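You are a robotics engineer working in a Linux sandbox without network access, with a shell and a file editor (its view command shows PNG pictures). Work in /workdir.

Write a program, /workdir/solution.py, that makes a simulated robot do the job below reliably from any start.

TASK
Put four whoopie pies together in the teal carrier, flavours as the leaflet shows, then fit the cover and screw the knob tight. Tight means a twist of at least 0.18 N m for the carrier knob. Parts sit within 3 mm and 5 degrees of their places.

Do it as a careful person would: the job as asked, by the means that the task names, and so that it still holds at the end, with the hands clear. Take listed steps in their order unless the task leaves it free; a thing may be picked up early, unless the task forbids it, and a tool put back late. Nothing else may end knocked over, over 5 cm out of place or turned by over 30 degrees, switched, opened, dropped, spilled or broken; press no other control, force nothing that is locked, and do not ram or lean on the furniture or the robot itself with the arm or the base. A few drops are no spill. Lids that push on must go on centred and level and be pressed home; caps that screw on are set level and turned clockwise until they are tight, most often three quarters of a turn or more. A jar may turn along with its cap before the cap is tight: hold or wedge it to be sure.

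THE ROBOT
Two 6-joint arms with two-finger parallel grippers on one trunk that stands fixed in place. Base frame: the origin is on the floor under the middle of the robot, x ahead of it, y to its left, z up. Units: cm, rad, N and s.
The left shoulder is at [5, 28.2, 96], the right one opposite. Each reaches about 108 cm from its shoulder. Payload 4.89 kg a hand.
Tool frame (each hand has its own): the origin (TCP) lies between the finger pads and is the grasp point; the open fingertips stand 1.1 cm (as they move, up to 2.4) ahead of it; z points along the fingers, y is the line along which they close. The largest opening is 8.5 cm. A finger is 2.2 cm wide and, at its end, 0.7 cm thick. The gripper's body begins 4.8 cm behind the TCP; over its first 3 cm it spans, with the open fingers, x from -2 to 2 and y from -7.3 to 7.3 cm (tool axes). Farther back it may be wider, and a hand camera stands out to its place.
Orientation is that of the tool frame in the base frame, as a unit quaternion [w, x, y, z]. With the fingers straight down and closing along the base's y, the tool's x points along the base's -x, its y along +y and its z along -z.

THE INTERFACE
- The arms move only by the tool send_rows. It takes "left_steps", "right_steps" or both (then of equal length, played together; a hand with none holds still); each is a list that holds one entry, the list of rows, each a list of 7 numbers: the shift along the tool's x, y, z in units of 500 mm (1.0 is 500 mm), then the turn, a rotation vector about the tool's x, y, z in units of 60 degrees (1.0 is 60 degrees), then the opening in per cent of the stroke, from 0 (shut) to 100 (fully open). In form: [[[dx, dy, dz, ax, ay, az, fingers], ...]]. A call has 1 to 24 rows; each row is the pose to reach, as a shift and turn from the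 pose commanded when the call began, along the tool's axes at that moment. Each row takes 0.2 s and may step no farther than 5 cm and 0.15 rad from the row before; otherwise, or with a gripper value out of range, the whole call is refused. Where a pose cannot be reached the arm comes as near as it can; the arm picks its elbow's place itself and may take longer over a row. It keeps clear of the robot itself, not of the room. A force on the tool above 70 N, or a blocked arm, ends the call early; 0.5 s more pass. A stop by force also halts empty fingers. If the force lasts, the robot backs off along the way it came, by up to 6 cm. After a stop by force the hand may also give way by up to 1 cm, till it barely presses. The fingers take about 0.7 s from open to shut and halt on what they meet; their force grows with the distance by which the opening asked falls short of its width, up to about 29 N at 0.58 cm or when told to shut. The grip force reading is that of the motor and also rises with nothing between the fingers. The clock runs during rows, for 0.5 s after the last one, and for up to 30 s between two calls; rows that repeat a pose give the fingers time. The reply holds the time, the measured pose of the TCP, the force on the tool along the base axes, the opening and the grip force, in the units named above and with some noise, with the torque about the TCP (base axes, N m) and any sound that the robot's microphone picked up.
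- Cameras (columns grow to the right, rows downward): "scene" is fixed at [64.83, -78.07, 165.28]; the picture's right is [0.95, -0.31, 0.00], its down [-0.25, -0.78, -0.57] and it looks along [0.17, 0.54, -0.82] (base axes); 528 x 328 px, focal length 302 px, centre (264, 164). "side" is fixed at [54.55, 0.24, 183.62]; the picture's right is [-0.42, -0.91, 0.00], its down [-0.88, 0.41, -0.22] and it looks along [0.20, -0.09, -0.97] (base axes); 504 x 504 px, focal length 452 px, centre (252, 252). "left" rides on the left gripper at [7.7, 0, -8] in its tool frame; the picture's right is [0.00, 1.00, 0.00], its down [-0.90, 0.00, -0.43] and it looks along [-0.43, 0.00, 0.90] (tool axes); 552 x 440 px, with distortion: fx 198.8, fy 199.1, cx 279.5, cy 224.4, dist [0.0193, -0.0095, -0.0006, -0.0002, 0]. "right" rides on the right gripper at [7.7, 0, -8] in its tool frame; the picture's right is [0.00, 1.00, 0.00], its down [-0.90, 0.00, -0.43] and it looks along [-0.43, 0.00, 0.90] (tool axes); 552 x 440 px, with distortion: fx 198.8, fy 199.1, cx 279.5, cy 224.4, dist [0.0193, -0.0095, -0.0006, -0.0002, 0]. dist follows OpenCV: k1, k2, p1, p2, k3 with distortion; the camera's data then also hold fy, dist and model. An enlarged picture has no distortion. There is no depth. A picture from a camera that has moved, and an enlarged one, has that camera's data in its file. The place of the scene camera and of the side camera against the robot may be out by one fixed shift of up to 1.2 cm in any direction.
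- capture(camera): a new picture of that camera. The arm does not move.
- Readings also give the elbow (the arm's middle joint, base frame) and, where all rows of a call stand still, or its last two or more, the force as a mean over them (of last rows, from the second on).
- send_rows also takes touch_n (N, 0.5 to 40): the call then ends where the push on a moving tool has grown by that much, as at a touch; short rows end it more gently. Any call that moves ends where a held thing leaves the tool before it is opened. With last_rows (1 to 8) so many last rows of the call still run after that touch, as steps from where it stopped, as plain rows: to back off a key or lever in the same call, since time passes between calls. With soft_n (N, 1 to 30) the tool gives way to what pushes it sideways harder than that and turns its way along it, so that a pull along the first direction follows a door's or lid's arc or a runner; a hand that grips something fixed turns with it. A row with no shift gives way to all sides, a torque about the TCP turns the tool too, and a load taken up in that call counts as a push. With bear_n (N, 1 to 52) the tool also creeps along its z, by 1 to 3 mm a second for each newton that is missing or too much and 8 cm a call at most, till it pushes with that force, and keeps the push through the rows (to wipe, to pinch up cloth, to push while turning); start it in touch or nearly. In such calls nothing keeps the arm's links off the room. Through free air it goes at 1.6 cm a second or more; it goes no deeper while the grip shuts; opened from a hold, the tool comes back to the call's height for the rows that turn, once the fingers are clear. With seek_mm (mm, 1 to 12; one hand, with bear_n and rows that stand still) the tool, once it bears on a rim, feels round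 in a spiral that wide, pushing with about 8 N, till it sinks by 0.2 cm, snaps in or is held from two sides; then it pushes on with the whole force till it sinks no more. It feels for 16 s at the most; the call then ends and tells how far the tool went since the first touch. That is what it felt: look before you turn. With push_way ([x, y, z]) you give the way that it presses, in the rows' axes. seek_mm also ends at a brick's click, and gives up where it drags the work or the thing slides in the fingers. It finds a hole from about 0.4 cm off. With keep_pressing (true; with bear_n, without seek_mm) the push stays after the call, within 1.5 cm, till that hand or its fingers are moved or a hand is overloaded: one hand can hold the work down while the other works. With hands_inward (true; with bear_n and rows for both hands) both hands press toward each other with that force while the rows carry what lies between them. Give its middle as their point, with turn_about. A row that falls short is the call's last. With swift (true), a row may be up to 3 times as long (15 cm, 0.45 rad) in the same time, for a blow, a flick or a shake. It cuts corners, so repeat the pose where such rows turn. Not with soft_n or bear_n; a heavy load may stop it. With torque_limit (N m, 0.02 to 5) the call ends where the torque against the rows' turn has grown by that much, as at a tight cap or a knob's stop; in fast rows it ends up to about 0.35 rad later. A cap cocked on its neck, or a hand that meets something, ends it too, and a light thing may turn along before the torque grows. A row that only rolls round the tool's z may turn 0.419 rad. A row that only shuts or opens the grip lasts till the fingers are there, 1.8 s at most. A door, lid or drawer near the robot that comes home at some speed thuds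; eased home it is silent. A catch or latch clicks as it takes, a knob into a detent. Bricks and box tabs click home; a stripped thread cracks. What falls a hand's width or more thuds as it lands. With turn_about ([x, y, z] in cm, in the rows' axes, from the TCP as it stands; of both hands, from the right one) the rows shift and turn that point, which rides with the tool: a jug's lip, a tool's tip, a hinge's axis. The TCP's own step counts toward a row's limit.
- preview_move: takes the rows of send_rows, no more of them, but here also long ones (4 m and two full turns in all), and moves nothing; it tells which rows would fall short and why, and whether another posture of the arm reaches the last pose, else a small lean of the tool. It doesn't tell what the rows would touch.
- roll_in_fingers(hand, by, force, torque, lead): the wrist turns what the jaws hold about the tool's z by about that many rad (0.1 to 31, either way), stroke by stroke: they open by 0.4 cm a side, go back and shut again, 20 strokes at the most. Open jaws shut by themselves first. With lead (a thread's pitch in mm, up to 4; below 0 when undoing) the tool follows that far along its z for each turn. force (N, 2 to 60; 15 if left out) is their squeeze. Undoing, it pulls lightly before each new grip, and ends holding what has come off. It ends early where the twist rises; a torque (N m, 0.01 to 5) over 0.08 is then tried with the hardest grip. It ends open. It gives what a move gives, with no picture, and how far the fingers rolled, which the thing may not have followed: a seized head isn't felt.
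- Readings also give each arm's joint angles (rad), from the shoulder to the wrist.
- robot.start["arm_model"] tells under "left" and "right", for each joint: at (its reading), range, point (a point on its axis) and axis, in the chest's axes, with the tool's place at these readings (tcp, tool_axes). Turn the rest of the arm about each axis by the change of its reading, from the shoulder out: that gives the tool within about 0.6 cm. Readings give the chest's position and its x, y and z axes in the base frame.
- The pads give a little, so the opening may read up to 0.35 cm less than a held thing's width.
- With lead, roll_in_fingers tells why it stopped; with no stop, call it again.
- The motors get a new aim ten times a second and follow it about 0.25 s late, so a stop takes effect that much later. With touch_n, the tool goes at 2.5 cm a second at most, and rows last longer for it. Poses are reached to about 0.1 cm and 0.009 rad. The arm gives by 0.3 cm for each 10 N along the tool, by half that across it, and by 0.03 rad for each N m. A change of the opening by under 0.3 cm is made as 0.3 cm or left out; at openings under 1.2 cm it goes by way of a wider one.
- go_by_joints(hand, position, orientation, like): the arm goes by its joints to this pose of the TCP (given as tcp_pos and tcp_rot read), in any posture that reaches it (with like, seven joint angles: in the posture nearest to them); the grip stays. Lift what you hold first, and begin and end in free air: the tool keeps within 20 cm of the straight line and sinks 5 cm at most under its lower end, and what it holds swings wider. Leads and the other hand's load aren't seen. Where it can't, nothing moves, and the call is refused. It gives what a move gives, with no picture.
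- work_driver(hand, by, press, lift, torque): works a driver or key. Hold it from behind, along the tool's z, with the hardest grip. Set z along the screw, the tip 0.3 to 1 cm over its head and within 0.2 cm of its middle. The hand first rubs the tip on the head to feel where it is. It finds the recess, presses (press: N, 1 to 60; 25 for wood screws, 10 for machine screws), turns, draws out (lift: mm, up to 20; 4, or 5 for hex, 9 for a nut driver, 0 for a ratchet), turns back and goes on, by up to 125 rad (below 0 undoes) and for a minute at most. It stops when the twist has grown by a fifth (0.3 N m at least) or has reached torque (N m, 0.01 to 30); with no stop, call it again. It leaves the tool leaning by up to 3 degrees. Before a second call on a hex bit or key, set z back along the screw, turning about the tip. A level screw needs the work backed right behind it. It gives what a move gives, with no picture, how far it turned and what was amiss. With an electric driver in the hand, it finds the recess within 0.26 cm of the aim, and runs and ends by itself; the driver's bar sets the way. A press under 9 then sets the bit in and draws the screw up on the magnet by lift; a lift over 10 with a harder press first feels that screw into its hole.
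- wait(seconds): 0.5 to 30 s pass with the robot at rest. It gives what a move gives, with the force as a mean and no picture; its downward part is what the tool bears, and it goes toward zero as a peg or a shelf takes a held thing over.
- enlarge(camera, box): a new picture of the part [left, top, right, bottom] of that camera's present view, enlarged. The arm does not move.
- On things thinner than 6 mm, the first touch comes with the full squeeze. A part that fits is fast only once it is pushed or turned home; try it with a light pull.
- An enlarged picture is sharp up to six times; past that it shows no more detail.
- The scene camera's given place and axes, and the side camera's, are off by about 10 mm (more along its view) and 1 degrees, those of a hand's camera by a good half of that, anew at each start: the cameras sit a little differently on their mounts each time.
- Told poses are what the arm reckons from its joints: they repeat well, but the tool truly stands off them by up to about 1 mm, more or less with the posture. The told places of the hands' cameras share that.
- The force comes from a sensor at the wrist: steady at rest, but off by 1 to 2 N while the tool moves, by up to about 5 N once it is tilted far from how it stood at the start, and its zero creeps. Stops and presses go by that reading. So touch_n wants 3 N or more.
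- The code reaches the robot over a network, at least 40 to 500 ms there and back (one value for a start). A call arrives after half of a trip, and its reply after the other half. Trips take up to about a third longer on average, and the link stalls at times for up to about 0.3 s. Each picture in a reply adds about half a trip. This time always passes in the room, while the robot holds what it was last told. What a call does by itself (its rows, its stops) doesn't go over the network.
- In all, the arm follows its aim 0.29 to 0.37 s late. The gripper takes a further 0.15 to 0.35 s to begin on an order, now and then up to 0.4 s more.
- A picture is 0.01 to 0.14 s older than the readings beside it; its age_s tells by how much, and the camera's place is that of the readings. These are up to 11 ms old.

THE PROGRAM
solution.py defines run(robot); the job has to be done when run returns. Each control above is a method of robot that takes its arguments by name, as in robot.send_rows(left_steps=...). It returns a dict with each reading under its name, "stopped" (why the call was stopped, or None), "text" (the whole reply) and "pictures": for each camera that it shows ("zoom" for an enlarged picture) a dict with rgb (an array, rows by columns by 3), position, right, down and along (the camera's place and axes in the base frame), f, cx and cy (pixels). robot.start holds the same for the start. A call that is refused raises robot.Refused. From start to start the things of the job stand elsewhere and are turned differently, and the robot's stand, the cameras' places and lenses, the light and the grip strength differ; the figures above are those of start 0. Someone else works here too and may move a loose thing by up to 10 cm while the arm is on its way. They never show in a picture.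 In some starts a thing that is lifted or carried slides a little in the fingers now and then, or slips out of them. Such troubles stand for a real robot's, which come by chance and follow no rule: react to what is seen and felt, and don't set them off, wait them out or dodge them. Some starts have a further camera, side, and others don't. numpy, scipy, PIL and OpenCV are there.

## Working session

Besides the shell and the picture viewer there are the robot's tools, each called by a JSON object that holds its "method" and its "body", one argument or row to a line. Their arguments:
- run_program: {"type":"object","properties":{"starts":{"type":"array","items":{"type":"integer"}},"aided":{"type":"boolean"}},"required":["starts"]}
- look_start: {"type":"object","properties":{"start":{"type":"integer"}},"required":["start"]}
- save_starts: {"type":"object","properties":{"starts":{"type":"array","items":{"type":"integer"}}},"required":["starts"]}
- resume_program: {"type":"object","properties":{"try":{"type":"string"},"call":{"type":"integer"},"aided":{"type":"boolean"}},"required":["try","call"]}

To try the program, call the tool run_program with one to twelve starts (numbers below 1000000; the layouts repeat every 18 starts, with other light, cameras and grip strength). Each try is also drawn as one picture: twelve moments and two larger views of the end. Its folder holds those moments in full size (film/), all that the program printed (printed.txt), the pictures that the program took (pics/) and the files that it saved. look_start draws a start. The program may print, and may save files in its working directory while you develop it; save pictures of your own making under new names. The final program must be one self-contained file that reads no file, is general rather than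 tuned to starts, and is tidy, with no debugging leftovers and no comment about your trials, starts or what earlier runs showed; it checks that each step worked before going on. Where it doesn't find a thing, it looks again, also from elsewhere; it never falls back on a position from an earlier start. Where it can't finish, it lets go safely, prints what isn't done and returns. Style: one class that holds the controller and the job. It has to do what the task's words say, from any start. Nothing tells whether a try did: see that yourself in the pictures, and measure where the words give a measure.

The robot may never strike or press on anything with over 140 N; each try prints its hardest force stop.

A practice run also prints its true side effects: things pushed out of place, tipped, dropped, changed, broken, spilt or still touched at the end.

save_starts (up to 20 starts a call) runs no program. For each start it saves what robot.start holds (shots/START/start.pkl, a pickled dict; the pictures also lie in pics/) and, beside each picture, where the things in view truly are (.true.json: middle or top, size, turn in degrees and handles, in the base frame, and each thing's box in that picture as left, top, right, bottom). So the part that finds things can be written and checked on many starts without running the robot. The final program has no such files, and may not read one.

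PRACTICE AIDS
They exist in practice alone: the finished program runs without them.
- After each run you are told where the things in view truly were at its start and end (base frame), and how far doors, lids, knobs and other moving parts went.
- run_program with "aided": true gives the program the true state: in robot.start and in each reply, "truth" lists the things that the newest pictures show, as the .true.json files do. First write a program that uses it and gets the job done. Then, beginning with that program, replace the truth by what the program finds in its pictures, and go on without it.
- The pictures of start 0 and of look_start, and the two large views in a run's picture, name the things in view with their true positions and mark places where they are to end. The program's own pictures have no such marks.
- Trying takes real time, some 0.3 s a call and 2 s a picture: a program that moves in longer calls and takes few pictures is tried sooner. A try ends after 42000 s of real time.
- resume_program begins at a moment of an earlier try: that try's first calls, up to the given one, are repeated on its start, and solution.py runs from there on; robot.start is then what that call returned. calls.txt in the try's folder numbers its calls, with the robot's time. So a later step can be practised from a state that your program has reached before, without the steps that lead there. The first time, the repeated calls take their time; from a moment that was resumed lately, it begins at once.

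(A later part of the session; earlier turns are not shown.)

```bash
cd /workdir && cat q2.py && cat exp_knob.py && cat dev.py && cat rp.py
```

```text
from rp import *
import sol,time
from sol import *
def edge_responses(job,view,near,scale,floor,tol,lum):
    grid,tone,seen=job.top_view(view,near,6.5,near[2],scale)
    along,across=np.gradient(tone*np.float32([1,1,lum]),axis=(0,1))
    ways=((along+1j*across)**2).sum(-1); weight=seen/((along**2+across**2).sum(-1)+floor**2)
    R=[cv2.dilate(np.float32(np.maximum((ways*np.exp(-2j*np.pi*k/12)).real,0)**2*weight**2),np.ones((tol,tol))) for k in range(12)]
    return grid,np.array([cv2.GaussianBlur(r,(0,0),.7) for r in R]),seen
def outline(view,head,tilt,bearing,height):
    axes=Rotation.from_euler('yz',[tilt,bearing],degrees=True).as_matrix()
    pts=[];hull0=None
    for profile in KNOB_SHAPES[::1 if (view.pos-head)@axes[:,2]>0 else -1]:
        points=np.vstack([r*heading(np.arange(0,360,15))+u*UP for r,u in profile])
        flat=unproject(view,project(view,head+points@axes.T),height)-head
        hull=cv2.convexHull(np.float32(flat[:,:2]))
        z=hull[:,0]@(1,1j); z=np.r_[z,z[0]]; s=np.r_[0,np.cumsum(abs(np.diff(z)))]
        z=np.interp(np.arange(0,s[-1],.25),s,z); n=(np.roll(z,-1)-np.roll(z,1))*1j
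        keep=[hull0 is None or cv2.pointPolygonTest(hull0,(p.real,p.imag),False)<0 for p in z]
        pts.append(np.c_[z,n][keep]); hull0=hull
    return np.vstack(pts).T
def fit(job,views,near,levels,step,scale=10,floor=.015,tol=3,lum=.4):
    M=[(v,)+edge_responses(job,v,near,scale,floor,tol,lum) for v in views]; M=[m for m in M if m[3].mean()>.5]
    if len(M)<2: return (0,-1,-1,0)
    grid=M[0][1]; I,J=np.nonzero((apart(grid,near)<1.6)); mid=len(grid)//2; best=(0,)
    for level,tilt in product(levels,KNOB_TILTS):
        head=at_height(near,level+head_height(tilt))
        for b in range(0,360,step if tilt%180 else 360):
            S=[]
            for v,_,R,_ in M:
                z,n=outline(v,head,tilt,b,near[2]); k=np.int32(np.round(np.angle(n*n)/(2*np.pi)*12))%12
                di,dj=np.int32(np.round(np.clip([z.real,z.imag],-4.7,4.7)*scale))
                S.append(R[k[:,None],I+di[:,None],J+dj[:,None]].mean(0))
            s=np.sort(S,0)[-3:].mean(0); best=max(best,(s.max(),tilt,b,np.round(grid[I[s.argmax()],J[s.argmax()],:2],1).tolist()))
    return best
if __name__=='__main__':
  run='031_start68'
  sets={'true69':((8,9,10),[83.6,23.5,2.2],.4),'true90':((47,48,49),[71.3,31.6,2.1],.4),'f1':((28,29,30),[98.45,-17,2.2],.4),'f2':((31,32,33),[98.3,-20.5,2.2],.4),'f3':((44,45,46),[70.4,-14.5,8.6],6.9),'f4':((63,64,65),[100.3,-35,2.2],.4),
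   'far69':((5,6,7),[83.6,23.5,2.1],.4),'far90':((25,26,27),[71.3,31.6,2.1],.4),'far90b':((41,42,43),[71.3,31.6,2.1],.4),'farf':((38,39,40),[70.4,-14.5,8.6],6.9)}
  V={k:[at(run,n)[1] for n in v[0]] for k,v in sets.items()}; job=at(run,8)[0]
  KNOB_SHAPES[:]=[np.array([(1.3,-.85),(1.68,-.45),(1.68,.5),(1.35,.85)]),np.array([(1.05,-2.15),(1.05,-.85)])]
  for kw in (dict(),dict(floor=.008),dict(scale=14,floor=.008),dict(lum=.15,floor=.006),dict(scale=8,floor=.01),dict(scale=14,floor=.012,tol=4)):
    t=time.time()
    print(kw,' '.join('%s %.2f(%d,%d)'%(k,*fit(job,V[k],np.array(sets[k][1]),[sets[k][2]],10,**kw)[:3]) for k in sets),round(time.time()-t))

import base64 as _b64
_SNAP = 'gASVmRgAAAAAAAB9lCiMBXN0YXRllH2UKIwHc3RvcHBlZJROjAZ0aW1lX3OUR0CN4MzMzMzNjAxsZWZ0X3RjcF9wb3OUXZQoR0BPAUeuFHrhR0BEAAAAAAAAR0BX/MzMzMzNZYwMbGVmdF90Y3Bfcm90lF2UKEcAAAAAAAAAAEe/YGJN0vGp/Ec/8AAAAAAAAEcAAAAAAAAAAGWMDWxlZnRfZnRfZm9yY2WUXZQoRz/5mZmZmZmaR7/TMzMzMzMzR7+5mZmZmZmaZYwLbGVmdF90b3JxdWWUXZQoRz+pmZmZmZmaRz/NcKPXCj1xRz+UeuFHrhR7ZYwPbGVmdF9maW5nZXJfZ2FwlEdABnrhR64Ue4wPbGVmdF9ncmlwX2ZvcmNllEc/uZmZmZmZmowRbGVmdF9qb2ludCBhbmdsZXOUXZQoR7/KXjU/fO2RRz/MKPXCj1wpRwAAAAAAAAAARz/87ZFocrAhR0AAOVgQYk3TRz/5ItDlYEGJR7/Jul41P3zuZYwKbGVmdF9lbGJvd5RdlChHQC5mZmZmZmZHQEWa4UeuFHtHQGEvCj1wo9dljA1yaWdodF90Y3BfcG9zlF2UKEdAU864UeuFH0fALPCj1wo9cUdAV4MzMzMzM2WMDXJpZ2h0X3RjcF9yb3SUXZQoRz9QYk3S8an8RwAAAAAAAAAARz/wAAAAAAAARz9QYk3S8an8ZYwOcmlnaHRfZnRfZm9yY2WUXZQoRz/wAAAAAAAARwAAAAAAAAAARz/xmZmZmZmaZYwMcmlnaHRfdG9ycXVllF2UKEe/lHrhR64Ue0c/weuFHrhR7Ee/lHrhR64Ue2WMEHJpZ2h0X2Zpbmdlcl9nYXCUR0AVzMzMzMzNjBByaWdodF9ncmlwX2ZvcmNllEc/uZmZmZmZmowScmlnaHRfam9pbnQgYW5nbGVzlF2UKEc/x++dsi0OVkc/5+dsi0OVgUcAAAAAAAAAAEc/8N0vGp++d0c//NkWhysCDEc/+RqfvnbItEc/x++dsi0OVmWMC3JpZ2h0X2VsYm93lF2UKEdAQRhR64UeuEfAQfMzMzMzM0dAX8zMzMzMzWWMDmNoZXN0IHBvc2l0aW9ulF2UKEc/hHrhR64Ue0c/hHrhR64Ue0dAWACj1wo9cWWMCmNoZXN0IGF4ZXOUXZQoXZQoRz/wAAAAAAAARz8aNuLrHEMtRwAAAAAAAAAAZV2UKEe/Gjbi6xxDLUc/8AAAAAAAAEcAAAAAAAAAAGVdlChHAAAAAAAAAABHAAAAAAAAAABHP/AAAAAAAABlZYwJYXJtX21vZGVslH2UKIwEbGVmdJR9lCiMAmF0lF2UKEc/p/I8yN4qw0c/uGTs6aLGaUcAAAAAAAAAAEc/+8+LWI42j0c//VMGorFwUEc/+R/Tb349HUc/qNedCmdiD2WMBXJhbmdllF2UKF2UKEfAB7yJ9AooeEdAB7yJ9AooeGVdlChHv/qHaews5GVHP/9GvOhTOxBlXZQoRwAAAAAAAAAARwAAAAAAAAAAZV2UKEc/od+5OJtSAEdABuYSg5BC2WVdlChHv/JuQ6p5u65HQBMPGp++dsllXZQoR8AHvIn0Cih4R0AHvIn0Cih4ZV2UKEfACG9EkSmIkEdACG9EkSmIkGVljAVwb2ludJRdlChdlChHQBgAAAAAAABHQEUAAAAAAABHAAAAAAAAAABlX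ZQoR0AVcKPXCj1xR0A8OFHrhR64RwAAAAAAAAAAZV2UKEdAFXCj1wo9cUdAPDhR64UeuEcAAAAAAAAAAGVdlChHQCQFHrhR64VHQESOFHrhR65HQEUnrhR64UhlXZQoR0BH6PXCj1wpR0BDq4UeuFHsR0BAEKPXCj1xZV2UKEdAR51wo9cKPUdAOqj1wo9cKUdAQBCj1wo9cWVdlChHQEya4UeuFHtHQDouFHrhR65HQDYhR64UeuFlZYwEYXhpc5RdlChdlChHAAAAAAAAAABHAAAAAAAAAABHv/AAAAAAAABlXZQoRz+n6Q/5ckdFRz/v9v0h/y5JRwAAAAAAAAAAZV2UKEcAAAAAAAAAAEcAAAAAAAAAAEcAAAAAAAAAAGVdlChHP6fpD/lyR0VHP+/2/SH/LklHAAAAAAAAAABlXZQoR7+n6Q/5ckdFR7/v9v0h/y5JRwAAAAAAAAAAZV2UKEc/7/b9If8uSUe/p+kP+XJHRUe/Q6kqMFUyYWVdlChHP0OpKjBVMmFHP0OpKjBVMmFHP/AAAAAAAABlZYwGc2xpZGVzlF2UKImJiYmJiYlljAN0Y3CUXZQoR0BMmZmZmZmaR0A6LhR64UeuR0AfrhR64UeuZYwJdG9vbF9heGVzlF2UKF2UKEe/8AAAAAAAAEe/XX2/SH/Lkkc/Q6kqMFUyYWVdlChHv119v0h/y5JHP/AAAAAAAABHv0OpKjBVMmFlXZQoR79DqSowVTJhR79DqSowVTJhR7/wAAAAAAAAZWV1jAVyaWdodJR9lChoLF2UKEc/w9a2WpqASUc/v2lEZzgdfkcAAAAAAAAAAEc/++cjJMg2ZUc//d/YraufVkc/+SH/Lkjop0c/w9DQZ4wAVGVoLl2UKF2UKEfAB7yJ9AooeEdAB7yJ9AooeGVdlChHv/qHaews5GVHP/9GvOhTOxBlXZQoRwAAAAAAAAAARwAAAAAAAAAAZV2UKEc/od+5OJtSAEdABuYSg5BC2WVdlChHv/JuQ6p5u65HQBMPGp++dsllXZQoR8AHvIn0Cih4R0AHvIn0Cih4ZV2UKEfACG9EkSmIkEdACG9EkSmIkGVlaDddlChdlChHQBgAAAAAAABHwEUAAAAAAABHAAAAAAAAAABlXZQoR0AO9cKPXCj2R8A8XrhR64UfRwAAAAAAAAAAZV2UKEdADvXCj1wo9kfAPF64UeuFH0cAAAAAAAAAAGVdlChHQCYPXCj1wo9HwERBR64UeuFHQEUXCj1wo9dlXZQoR0BICj1wo9cKR8BBXCj1wo9cR0A+wo9cKPXDZV2UKEdARw9cKPXCj0fANiuFHrhR7EdAPsKPXCj1w2VdlChHQEwBR64UeuFHwDShR64UeuFHQDTCj1wo9cNlZWhAXZQoXZQoRwAAAAAAAAAARwAAAAAAAAAARz/wAAAAAAAAZV2UKEe/w8AaNuLrHEc/752yLQ5WBEcAAAAAAAAAAGVdlChHAAAAAAAAAABHAAAAAAAAAABHAAAAAAAAAABlXZQoR7/DwBo24uscRz/vnbItDlYERwAAAAAAAAAAZV2UKEc/w8AaNuLrHEe/752yLQ5WBEcAAAAAAAAAAGVdlChHv++dsi0OVgRHv8PAGjbi6xxHv0OpKjBVMmFlXZQoRz9DqSowVTJhRz8aNuLrHEMtR7/wAAAAAAAAZWVoSV2UKImJiYmJiYllaEtdlChHQEwBR64UeuFHwDShR64UeuFHQBo9cKPXCj1laE1dlChdlChHv/AAAAAAAABHvxo24uscQy1Hv0OpKjBVMmFlXZQoR78aNuLrHEMtRz/wAAAAAAAARz8aNuLrHEMtZV2UKEc/Q6kqMFUyYUc/Gjbi6xxDLUe/8AAAAAAAAGVldXWMD2xlZnRfbWVhbiBmb3JjZZRdlChHP/KPXCj1wo9Hv9cKPXCj1wpHv7HrhR64UexljBByaWdodF9tZWFuIGZvcmNllF2UKEc/8rhR64UeuEc/zCj1wo9cKUc/9MzMzMzMzWWMLmxlZnQgam9pbnRzIGFsbG93IGEgdHVybiBhYm91dCB0aGUgdG9vbCdzIHogb2aUXZQoR0AGWBBiTdLyR8AJItDlYEGJZYwvcmlnaHQgam9pbnRzIGFsbG93IGEgdHVybiBhYm91dCB0aGUgdG9vbCdzIHogb2aUXZQoR0AGWBBiTdLyR8AJItDlYEGJZYwcc3RvcHBlZCBpbiByb3cgMyAobGVmdCBoYW5kKZSMSHRoZSBoZWxkIHRoaW5nIGxlZnQgdGhlIHRvb2w7IHRoZSBjb21tYW5kZWQgcG9zZSBpcyBub3cgdGhlIG1lYXN1cmVkIG9uZZSMHXN0b3BwZWQgaW4gcm93IDMgKHJpZ2h0IGhhbmQplIxIdGhlI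GhlbGQgdGhpbmcgbGVmdCB0aGUgdG9vbDsgdGhlIGNvbW1hbmRlZCBwb3NlIGlzIG5vdyB0aGUgbWVhc3VyZWQgb25llIwcc3RvcHBlZCBpbiByb3cgNCAobGVmdCBoYW5kKZSMSHRoZSBoZWxkIHRoaW5nIGxlZnQgdGhlIHRvb2w7IHRoZSBjb21tYW5kZWQgcG9zZSBpcyBub3cgdGhlIG1lYXN1cmVkIG9uZZR1jANnYXCUfZQojARsZWZ0lEdABmZmZmZmZowFcmlnaHSUR0AVmZmZmZmadYwFdGFibGWUfZQoaIOMFm51bXB5Ll9jb3JlLm11bHRpYXJyYXmUjAZzY2FsYXKUk5SMBW51bXB5lIwFZHR5cGWUk5SMAmY4lImIh5RSlChLA4wBPJROTk5K/////0r/////SwB0lGJDCIB5hjtgfVJAlIaUUpRohGiJaI9DCNaGsUXvhlJAlIaUUpR1jAVtb3VudJR9lChog2iHjAxfcmVjb25zdHJ1Y3SUk5RoiowHbmRhcnJheZSTlEsAhZRDAWKUh5RSlChLAUsGhZRojIwCZjiUiYiHlFKUKEsDaJBOTk5K/////0r/////SwB0lGKJQzBbefpp4evTPzuMcfJliMM/cHD6686O1L8VwdfvHs1Bv1o/Ao4tTnC/uuzaimUagr+UdJRiaIRom2idSwCFlGifh5RSlChLAUsGhZRopYlDMEnbcKpJYZC/RQQXc+pGnL8RlGC8Uk/WvzIz65jAjG2/teLL0YefhD/UJP9c1lJpv5R0lGJ1jApjYWxpYnJhdGVklI+UKGiEaIOQjARsZW5zlH2UKGiDjAV0eXBlc5SMD1NpbXBsZU5hbWVzcGFjZZSTlClSlH2UKIwDcG9zlGibaJ1LAIWUaJ+HlFKUKEsBSwOFlGiliUMY97obj5T1HkBv8b2jXXG4Pyhcj8L1KCDAlHSUYowEYXhlc5Rom2idSwCFlGifh5RSlChLAUsDSwOGlGiliUNIlNpBoeE2Wr/9ABK6XeXsvzyUPlczgNu/tmvBe/3/7z/+8FrknaxYv9mzrsuVVEK/LUMc6+I2Gr851sVtNIDbv0w3iUFg5ew/lHSUYowBZpRHQGjZmZmZmZqMBmNlbnRyZZRom2idSwCFlGifh5RSlChLAUsChZRopYlDEAAAAAAAeHFAzczMzMwMbECUdJRijARzaXpllGibaJ1LAIWUaJ+HlFKUKEsBSwKFlGiMjAJpOJSJiIeUUpQoSwNokE5OTkr/////Sv////9LAHSUYolDECgCAAAAAAAAuAEAAAAAAACUdJRidWJohGi1KVKUfZQoaLhom2idSwCFlGifh5RSlChLAUsDhZRopYlDGKhH4XoUrh5AABiuR+F6hL8ghetRuB4gwJR0lGJov2ibaJ1LAIWUaJ+HlFKUKEsBSwNLA4aUaKWJQ0iU9gZfmExVv+F6FK5H4ey/HhZqTfOO278AAAAAAADwPy1DHOviNlq/YTJVMCqpMz+Sy39Iv31Nvx4Wak3zjtu/4XoUrkfh7D+UdJRiaMZHQGjZmZmZmZpox2ibaJ1LAIWUaJ+HlFKUKEsBSwKFlGiliUMQAAAAAAB4cUDNzMzMzAxsQJR0lGJozmibaJ1LAIWUaJ+HlFKUKEsBSwKFlGjViUMQKAIAAAAAAAC4AQAAAAAAAJR0lGJ1YnWMBXBhcGVylH2UKGiEaIlojIwCZjSUiYiHlFKUKEsDaJBOTk5K/////0r/////SwB0lGJDBLI8sD2UhpRSlGiDaIlo90MELEIQPpSGlFKUdYwHY2FycmllcpRom2idSwCFlGifh5RSlChLAUsDhZRopYlDGLPZoFzMTVNAi5Jb6OnkLMAAAAAAAAAAAJR0lGKMC2NhcnJpZXJfeWF3lGiJaI9DCGskMWG2EQVAlIaUUpSMBnN0YWNrc5RdlChdlChotSlSlH2UKIwEa2luZJSMBmJvdHRvbZSMBmNvbG91cpSMCnJlZCB2ZWx2ZXSUjAVsZXZlbJRoiWiPQwhmZmZmZmb2P5SGlFKUjAZvZmZzZXSUaJtonUsAhZRon4eUUpQoSwFLA4WUaKWJQxgAIOHrml6XvwD0jtMsPpM/AAAAAAAAAACUdJRidWJotSlSlH2UKGoPAQAAjAdmaWxsaW5nlGoRAQAAjAV3aGl0ZZRqEwEAAGiJaI9DCJqZmZmZmQlAlIaUUpRqFwEAAGibaJ1LAIWUaJ+HlFKUKEsBSwOFlGiliUMYAKAZL1m5lD8AutUE65OkPwAAAAAAAAAAlHSUYnViaLUpUpR9lChqDwEAAIwDdG9wlGoRAQAAahIBAABqEwEAAGiJaI9DCAAAAAAAABJAlIaUUpRqFwEAAGibaJ1LAIWUaJ+HlFKUKEsBS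wOFlGiliUMYAABszM+iTT8ATFxZb9CVvwAAAAAAAAAAlHSUYnViZV2UKGi1KVKUfZQoag8BAABqEAEAAGoRAQAAjAd2YW5pbGxhlGoTAQAAaIloj0MIZmZmZmZm9j+UhpRSlGoXAQAAaJtonUsAhZRon4eUUpQoSwFLA4WUaKWJQxgApLICV6+2PwCdUEzkEqo/AAAAAAAAAACUdJRidWJotSlSlH2UKGoPAQAAaiABAABqEQEAAIwKc3RyYXdiZXJyeZRqEwEAAGiJaI9DCJqZmZmZmQlAlIaUUpRqFwEAAGibaJ1LAIWUaJ+HlFKUKEsBSwOFlGiliUMYANo31RWJxD+Ao5VH6GqtPwAAAAAAAAAAlHSUYnViaLUpUpR9lChqDwEAAGotAQAAahEBAABqOgEAAGoTAQAAaIloj0MIAAAAAAAAEkCUhpRSlGoXAQAAaJtonUsAhZRon4eUUpQoSwFLA4WUaKWJQxgAjLr9G+DCPwCRKYrk+qO/AAAAAAAAAACUdJRidWJlXZQoaLUpUpR9lChqDwEAAGoQAQAAahEBAACMCWNob2NvbGF0ZZRqEwEAAGiJaI9DCGZmZmZmZvY/lIaUUpRqFwEAAGibaJ1LAIWUaJ+HlFKUKEsBSwOFlGiliUMYAEihICEfo78AtElP7o+vvwAAAAAAAAAAlHSUYnViaLUpUpR9lChqDwEAAGogAQAAahEBAACMBG1pbnSUahMBAABoiWiPQwiamZmZmZkJQJSGlFKUahcBAABom2idSwCFlGifh5RSlChLAUsDhZRopYlDGAAedck/TMC/AFEcpza2s78AAAAAAAAAAJR0lGJ1Ymi1KVKUfZQoag8BAABqLQEAAGoRAQAAal4BAABqEwEAAGiJaI9DCAAAAAAAABJAlIaUUpRqFwEAAGibaJ1LAIWUaJ+HlFKUKEsBSwOFlGiliUMYAOC7w3VSj78AfOjKRC2mvwAAAAAAAAAAlHSUYnViZV2UKGi1KVKUfZQoag8BAABqEAEAAGoRAQAAal4BAABqEwEAAGiJaI9DCGZmZmZmZvY/lIaUUpRqFwEAAGibaJ1LAIWUaJ+HlFKUKEsBSwOFlGiliUMYAIjVHpsKs78A8GkYFRCmvwAAAAAAAAAAlHSUYnViaLUpUpR9lChqDwEAAGogAQAAahEBAABqIQEAAGoTAQAAaIloj0MImpmZmZmZCUCUhpRSlGoXAQAAaJtonUsAhZRon4eUUpQoSwFLA4WUaKWJQxgA8POcrzeUPwCoBHTLUoA/AAAAAAAAAACUdJRidWJotSlSlH2UKGoPAQAAai0BAABqEQEAAGpeAQAAahMBAABoiWiPQwgAAAAAAAASQJSGlFKUahcBAABom2idSwCFlGifh5RSlChLAUsDhZRopYlDGABA1Kuf5JW/gHD4xyh0sD8AAAAAAAAAAJR0lGJ1YmVljAR0cmltlGibaJ1LAIWUaJ+HlFKUKEsBSwOFlGiliUMYQ+FtCitOkL+k1aZdgtmDv7KobRcbEm6/lHSUYowFYnVpbHSUiIwHY292ZXJlZJSIjAV0aWdodJSJjAVsb29zZZRdlIwEaGVsZJROjARsb3N0lE6MBXNuYWdzlF2UKChoiWiPQwh7cBv19YhVQJSGlFKUaIloj0MIyTL/uq6wPECUhpRSlEc/uZmZmZmZmmiJaI9DCDQzMzMzMwtAlIaUUpR0lChoiWiPQwh7cBv19YhVQJSGlFKUaIloj0MIL5llIRUXN0CUhpRSlEc/uZmZmZmZmmiJaI9DCDQzMzMzMwtAlIaUUpR0lGWMCnJlbGF5X3Nwb3SUaJtonUsAhZRon4eUUpQoSwFLA4WUaKWJQxhT0eq/7pRQQKyIU28a1ihAmpmZmZmZ2T+UdJRidS4='
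_MAXPICS = 900
def _knob(robot):
    for cam in ('scene', 'side', 'left', 'right'):
        try: L = robot.capture(camera=cam).get('truth') or []
        except Exception: continue
        for t in L:
            if t['name'] == 'carrier knob': return _log('KNOB', t['centre'], 'tilt', t['tilt'], 'yaw', t['yaw'])
    _log('KNOB not in view')
_rk = WhoopiePieJob.right_knob
def _rk2(s, part):
    _rk(s, part); _knob(s.robot.r)
WhoopiePieJob.right_knob = _rk2
def run(robot):
    tape = _Tape(robot); job = WhoopiePieJob.__new__(WhoopiePieJob)
    vars(job).update(_pk.loads(_b64.b64decode(_SNAP))); job.robot = tape; job.state.update(robot.start); job.lost = None
    rng = np.random.default_rng(SEED); goal = lambda: job.carrier + KNOB_LOOSE * UP
    try:
        for k, place in enumerate(PLACES):
            job.fetch('knob', 'white', goal)
            rot = facing(rng.uniform(-40, 40), rng.uniform(-15, 25))
            job.rise('right', 16.0); job.move('right', np.array(place) + 4 * UP, rot)
            job.held = None; job.set_gap('right', 6.0); job.state.update(tape.wait(seconds=3.0))
            _log('DROP', k, place); _knob(robot); job.recover()
        job.fit_knob(); print('done')
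    except BaseException: _log(_tb.format_exc()); print('CRASH', _tb.format_exc()[-300:])
    _log('END t', job.state['time_s'], 'calls', tape.n, 'pics', tape.pics)
    _pk.dump(_SNAPS, open('snaps.pkl', 'wb')); _pk.dump(tape.tape, open('tape.pkl', 'wb'))


# ======== development harness (not part of the final program) ========
import pickle as _pk, time as _time, traceback as _tb, functools as _ft
_LOG = open('log.txt', 'w')
def _r(v):
    if isinstance(v, np.ndarray): return str(np.round(v, 2).tolist()) if v.size < 8 else ('yaw%.0f lean%.0f' % (np.degrees(np.arctan2(-v[0, 1], v[1, 1])), np.degrees(np.arcsin(-v[2, 0]))) if v.shape == (3, 3) else '..')
    if isinstance(v, (float, np.floating)): return '%.2f' % v
    if isinstance(v, Record):
        if hasattr(v, 'tone'): return 'view%d' % v.n
        return '<' + ' '.join(_r(x) if k in ('kind', 'colour', 'pos') else k[0] + '=' + _r(x) for k, x in vars(v).items() if k in ('kind', 'colour', 'pos', 'quality', 'share', 'trust', 'offset', 'lean', 'yaw', 'head', 'tilt', 'bearing', 'score', 'level', 'hand')) + '>'
    if isinstance(v, (list, tuple)): return '[' + ', '.join(_r(x) for x in v[:14]) + ']'
    return '' if callable(v) else str(v)
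def _log(*a): print(*[_r(x) for x in a], file=_LOG, flush=True)
class _Tape:
    def __init__(s, robot): s.r = robot; s.start = robot.start; s.Refused = robot.Refused; s.tape = [('start', {}, {**robot.start, 'pictures': {c: {**p, 'rgb': '000_%s.png' % c} for c, p in (robot.start.get('pictures') or {}).items()}})]; s.n = 0; s.pics = 0
    def __getattr__(s, name):
        def call(**kw):
            r = getattr(s.r, name)(**kw); s.n += 1; k = dict(r)
            if r.get('pictures'):
                s.pics += 1
                k['pictures'] = {c: {**p, 'rgb': s.pics} for c, p in r['pictures'].items()}
            k.pop('truth', None); s.tape.append((name, {a: (len(b[0]) if 'steps' in a else b) for a, b in kw.items()}, k))
            if (r.get('stopped') and 'left the tool' not in r['stopped']) or r.get('heard') or name == 'roll_in_fingers' or 'bear_n' in kw:
                h = 'left' if 'left_steps' in kw else 'right'
                _log('      ! call', s.n, 't', r.get('time_s'), (r.get('stopped') or '')[:90], r.get('heard') or '', r.get(h + '_tcp_pos'), 'gap', r.get(h + '_finger_gap'), r.get(h + '_grip_force'), 'F', r.get(h + '_ft_force'), 'T', r.get(h + '_torque'), r.get('fingers rolled', ''))
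            return r
        return call
_depth = [0]
def _wrap(name, before=False):
    f = getattr(WhoopiePieJob, name)
    def g(s, *a, **k):
        pad = ' ' * _depth[0]; n0 = s.robot.n
        if before: _log(pad + name, *(a if name not in ('inspect', 'find_fallen_knob') else a[:name == 'inspect']), 't', s.state['time_s'])
        _depth[0] += 1
        try: r = f(s, *a, **k)
        finally: _depth[0] -= 1
        extra = []
        if name == 'sight_load' and s.held: extra = [s.held.offset, s.state[s.held.hand + '_finger_gap'], s.state[s.held.hand + '_grip_force']]
        if name == 'sight_carrier' and r: extra = ['d', r.pos - s.carrier]
        if name == 'pick' and s.held: extra = [s.held.offset, s.state[a[0] + '_finger_gap'], s.state[a[0] + '_grip_force'], s.pose(a[0])[1]]
        if name == 'set_gap': extra = [s.state[a[0] + '_finger_gap'], s.state[a[0] + '_grip_force']]
        if name == 'set_gap' and s.robot.n - n0 < 5: return r
        if name == 'adjust': extra = [s.mount[a[0]][:3], np.degrees(s.mount[a[0]][3:]), s.table[a[0]]]; a = ()
        if name == 'find_wells': extra = [s.carrier_yaw]; a = ()
        if name == 'measure_layer': a = (a[0], a[2])
        if name in ('get_bearings', 'survey'): extra = ['\n   '.join(_r(p) for p in s.loose), s.paper, s.carrier]
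        if name in ('pick', 'put_down'): a = ()
        if not before or r is not None or extra: _log(pad + name + ' ->', *(() if before else a), '=', r, *extra)
        return r
    setattr(WhoopiePieJob, name, g)
for _n in ('get_bearings', 'survey', 'inspect', 'add_layer', 'fit_cover', 'fit_knob', 'pick', 'put_down', 'recover', 'refind_carrier', 'tighten', 'right_knob', 'find_fallen_knob'):
    if hasattr(WhoopiePieJob, _n): _wrap(_n, True)
for _n in ('adjust', 'find_wells', 'sight_part', 'sight_load', 'sight_carrier', 'measure_layer', 'find_relay_spot', 'release', 'set_gap', 'squeezes', 'twist', 'cover_is_on', 'pies_are_whole', 'knob_is_home', 'plan_righting'): _wrap(_n)
_fkp = WhoopiePieJob.fit_knob_pose
def _fkp2(s, views, near, levels, step):
    r = _fkp(s, views, near, levels, step)
    if step < 20 or r.score > .4: _log('    knob_pose', step, views[-1], r)
    return r
WhoopiePieJob.fit_knob_pose = _fkp2
_move = WhoopiePieJob.move
def _move2(s, hand, pos, rot=None, *a, **k):
    n = s.robot.n; r = _move(s, hand, pos, rot, *a, **k)
    if not r or s.robot.n - n > 2: _log('      ~ move', hand, pos, rot, r, 'calls', s.robot.n - n, 'off', s.pose(hand)[0] - pos, s.pose(hand)[1], sys._getframe(1).f_code.co_name)
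    return r
WhoopiePieJob.move = _move2
_look = WhoopiePieJob.look
def _look2(s, *a, **k):
    import copy
    snap = copy.deepcopy({k2: x for k2, x in vars(s).items() if k2 != 'robot'}); snap['state'] = {k2: x for k2, x in snap['state'].items() if k2 not in ('pictures', 'truth', 'text')}
    v = _look(s, *a, **k); v.n = s.robot.pics; _SNAPS[v.n] = (snap, a, s.robot.n, sys._getframe(1).f_code.co_name)
    if v.n > _MAXPICS: raise KeyboardInterrupt('too many pictures')
    return v
import sys
_SNAPS = {}; _MAXPICS = 230
WhoopiePieJob.look = _look2
def _score(tape, job):
    T = {}
    for cam in ('scene', 'side'):
        try:
            for t in tape.r.capture(camera=cam).get('truth') or []: T[t['name'], tuple(t['centre'])] = t
        except Exception: pass
    T = list(T.values()); car = [t for t in T if t['name'] == 'pie carrier']
    if not car: return
    c = np.array(car[0]['centre']); yaw = (car[0]['yaw'] + 45) % 90 - 45
    _log('TRUTH carrier', c, yaw, 'mine', job.carrier, job.carrier_yaw)
    for t in sorted(T, key=lambda t: t['centre'][2]):
        if any(w in t['name'] for w in ('cap', 'filling', 'knob', 'cover')) and 'tray' not in t['name']:
            p = np.array(t['centre']); ws = [c + 6 * heading(yaw + b) for b, _, _ in PIES] + [c]; i = int(np.argmin([apart(p, w) for w in ws]))
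            _log('TRUTH', t['name'][:14], 'well', i, (p - ws[i])[:2], 'foot', t['foot_top_z'][0], 'tilt', t['tilt'])
def run(robot):
    tape = _Tape(robot); t0 = _time.time(); job = WhoopiePieJob(tape)
    try: job.run()
    except BaseException: _log(_tb.format_exc()); print('CRASH', _tb.format_exc()[-300:])
    _log('END t', job.state['time_s'], 'calls', tape.n, 'pics', tape.pics, 'real', _time.time() - t0)
    _pk.dump(_SNAPS, open('snaps.pkl', 'wb'))
    if getattr(robot, 'replay', False) is not True:
        _pk.dump(tape.tape, open('tape.pkl', 'wb'))
        if robot.start.get('truth'): _score(tape, job)
"""replay helpers"""
import pickle, cv2, numpy as np, os, sys, copy, functools, importlib
sys.path.insert(0,'/workdir')
@functools.lru_cache(3)
def tape(run): return run,pickle.load(open(f'/workdir/runs/{run}/tape.pkl','rb'))
@functools.lru_cache(3)
def snaps(run): return pickle.load(open(f'/workdir/runs/{run}/snaps.pkl','rb'))
def unpack(run,r):
    r=dict(r)
    if r.get('pictures'): r['pictures']={c:{**p,'rgb':cv2.imread(f'/workdir/runs/{run}/pics/'+p['rgb'] if isinstance(p['rgb'],str) else zooms(run)[p['rgb']-1])[...,::-1].copy()} for c,p in r['pictures'].items()}
    return r
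class Fake:
    replay=True
    class Refused(Exception): pass
    def __init__(s,T,i=0): s.run,s.T=T; s.i=i; s.start=unpack(s.run,s.T[0][2])
    def __getattr__(s,name):
        def call(**kw):
            s.i+=1; assert s.T[s.i][0]==name,(s.i,name,s.T[s.i][0]); return unpack(s.run,s.T[s.i][2])
        return call
@functools.lru_cache(9)
def zooms(run):
    import glob
    return sorted(glob.glob(f'/workdir/runs/{run}/pics/*_zoom.png'),key=lambda f:int(os.path.basename(f).split('_')[0]))
def crop(im,v,g,half=5,size=400):
    import sol
    c=sol.project(v,np.array(g,float)).astype(int); r=int(half*v.f/np.linalg.norm(v.pos-g))
    im=cv2.copyMakeBorder(im,900,900,900,900,0)[c[1]+900-r:c[1]+900+r,c[0]+900-r:c[0]+900+r]
    im=cv2.resize(im,(size,size),interpolation=cv2.INTER_CUBIC); cv2.putText(im,str(v.n),(3,14),0,.5,(0,255,255),1)
    return im
class One:
    def __init__(s,run,n):
        import json
        f=zooms(run)[n-1][:-4]; s.p={k:np.array(v) if isinstance(v,list) else v for k,v in json.load(open(f+'.json')).items()}
        s.p['rgb']=cv2.imread(f+'.png')[...,::-1].copy()
    def enlarge(s,**k): return {'pictures':{'zoom':s.p}}
def at(run,n):
    """job (current sol.py) and view number n of a run"""
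    import sol
    snap,a,call,who=snaps(run)[n]
    job=sol.WhoopiePieJob.__new__(sol.WhoopiePieJob); vars(job).update(copy.deepcopy(snap)); job.robot=One(run,n)
    v=job.look(*a); v.n=n; v.who=who
    return job,v
def show(job,v,fits=(),extra=(),gain=True):
    import sol
    im=v.rgb[...,::-1]; im=np.clip((im/np.percentile(im,99))**.7*255,0,255).astype(np.uint8).copy()
    im[(v.free<.5)&(cv2.dilate(v.free,np.ones((3,3)))>.5)]=(255,0,255)
    for f in fits:
        if f is None: continue
        for prof in sol.KINDS[f.kind].outlines[:1]:
            e=getattr(f,'edge',None) or job.edges(v,prof,f.pos,.2)
            if e is None: continue
            res=sol.apart(sol.unproject(v,e.pixels,f.pos[2]+e.rings[:,1]),f.pos)-e.rings[:,0]
            for p,r in zip(e.pixels,res): cv2.circle(im,tuple(np.round(p).astype(int)),1,(0,255,0) if abs(r)<.1 else (0,0,255),-1)
        p=sol.project(v,f.pos+[0,0,sol.KINDS[f.kind].waist]).astype(int)
        cv2.putText(im,'%s %.2f z%.1f'%(f.kind[:3],getattr(f,'quality',0),f.pos[2]),(p[0]-40,p[1]),0,.4,(0,255,255),1)
    for P in extra:
        for p in sol.project(v,np.atleast_2d(P)): cv2.circle(im,tuple(np.round(p).astype(int)),1,(255,255,0),-1)
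    cv2.putText(im,str(v.n),(3,14),0,.5,(0,255,255),1)
    return im
def sheet(ims,cols=3,out='/workdir/v/a.png',sc=1):
    ims=[cv2.resize(i,None,fx=sc,fy=sc,interpolation=cv2.INTER_AREA) for i in ims] if sc!=1 else ims
    H=max(i.shape[0] for i in ims); W=max(i.shape[1] for i in ims)
    o=np.zeros((H*((len(ims)+cols-1)//cols),W*cols,3),np.uint8)
    for j,i in enumerate(ims): o[j//cols*H:j//cols*H+i.shape[0],j%cols*W:j%cols*W+i.shape[1]]=i
    cv2.imwrite(out,o)
if __name__=='__main__':
    run=sys.argv[1]; src=open(f'/workdir/runs/{run}/solution.py').read().split('# ======== development')[0]+open('/workdir/dev.py').read()
    os.makedirs('/tmp/rp',exist_ok=True); os.chdir('/tmp/rp'); g={'__name__':'x'}; exec(src,g)
    if len(sys.argv)>2: g['_MAXPICS']=int(sys.argv[2])
    g['run'](Fake(tape(run))); os.system(f'cp snaps.pkl /workdir/runs/{run}/; cp log.txt /workdir/runs/{run}/log2.txt')
```

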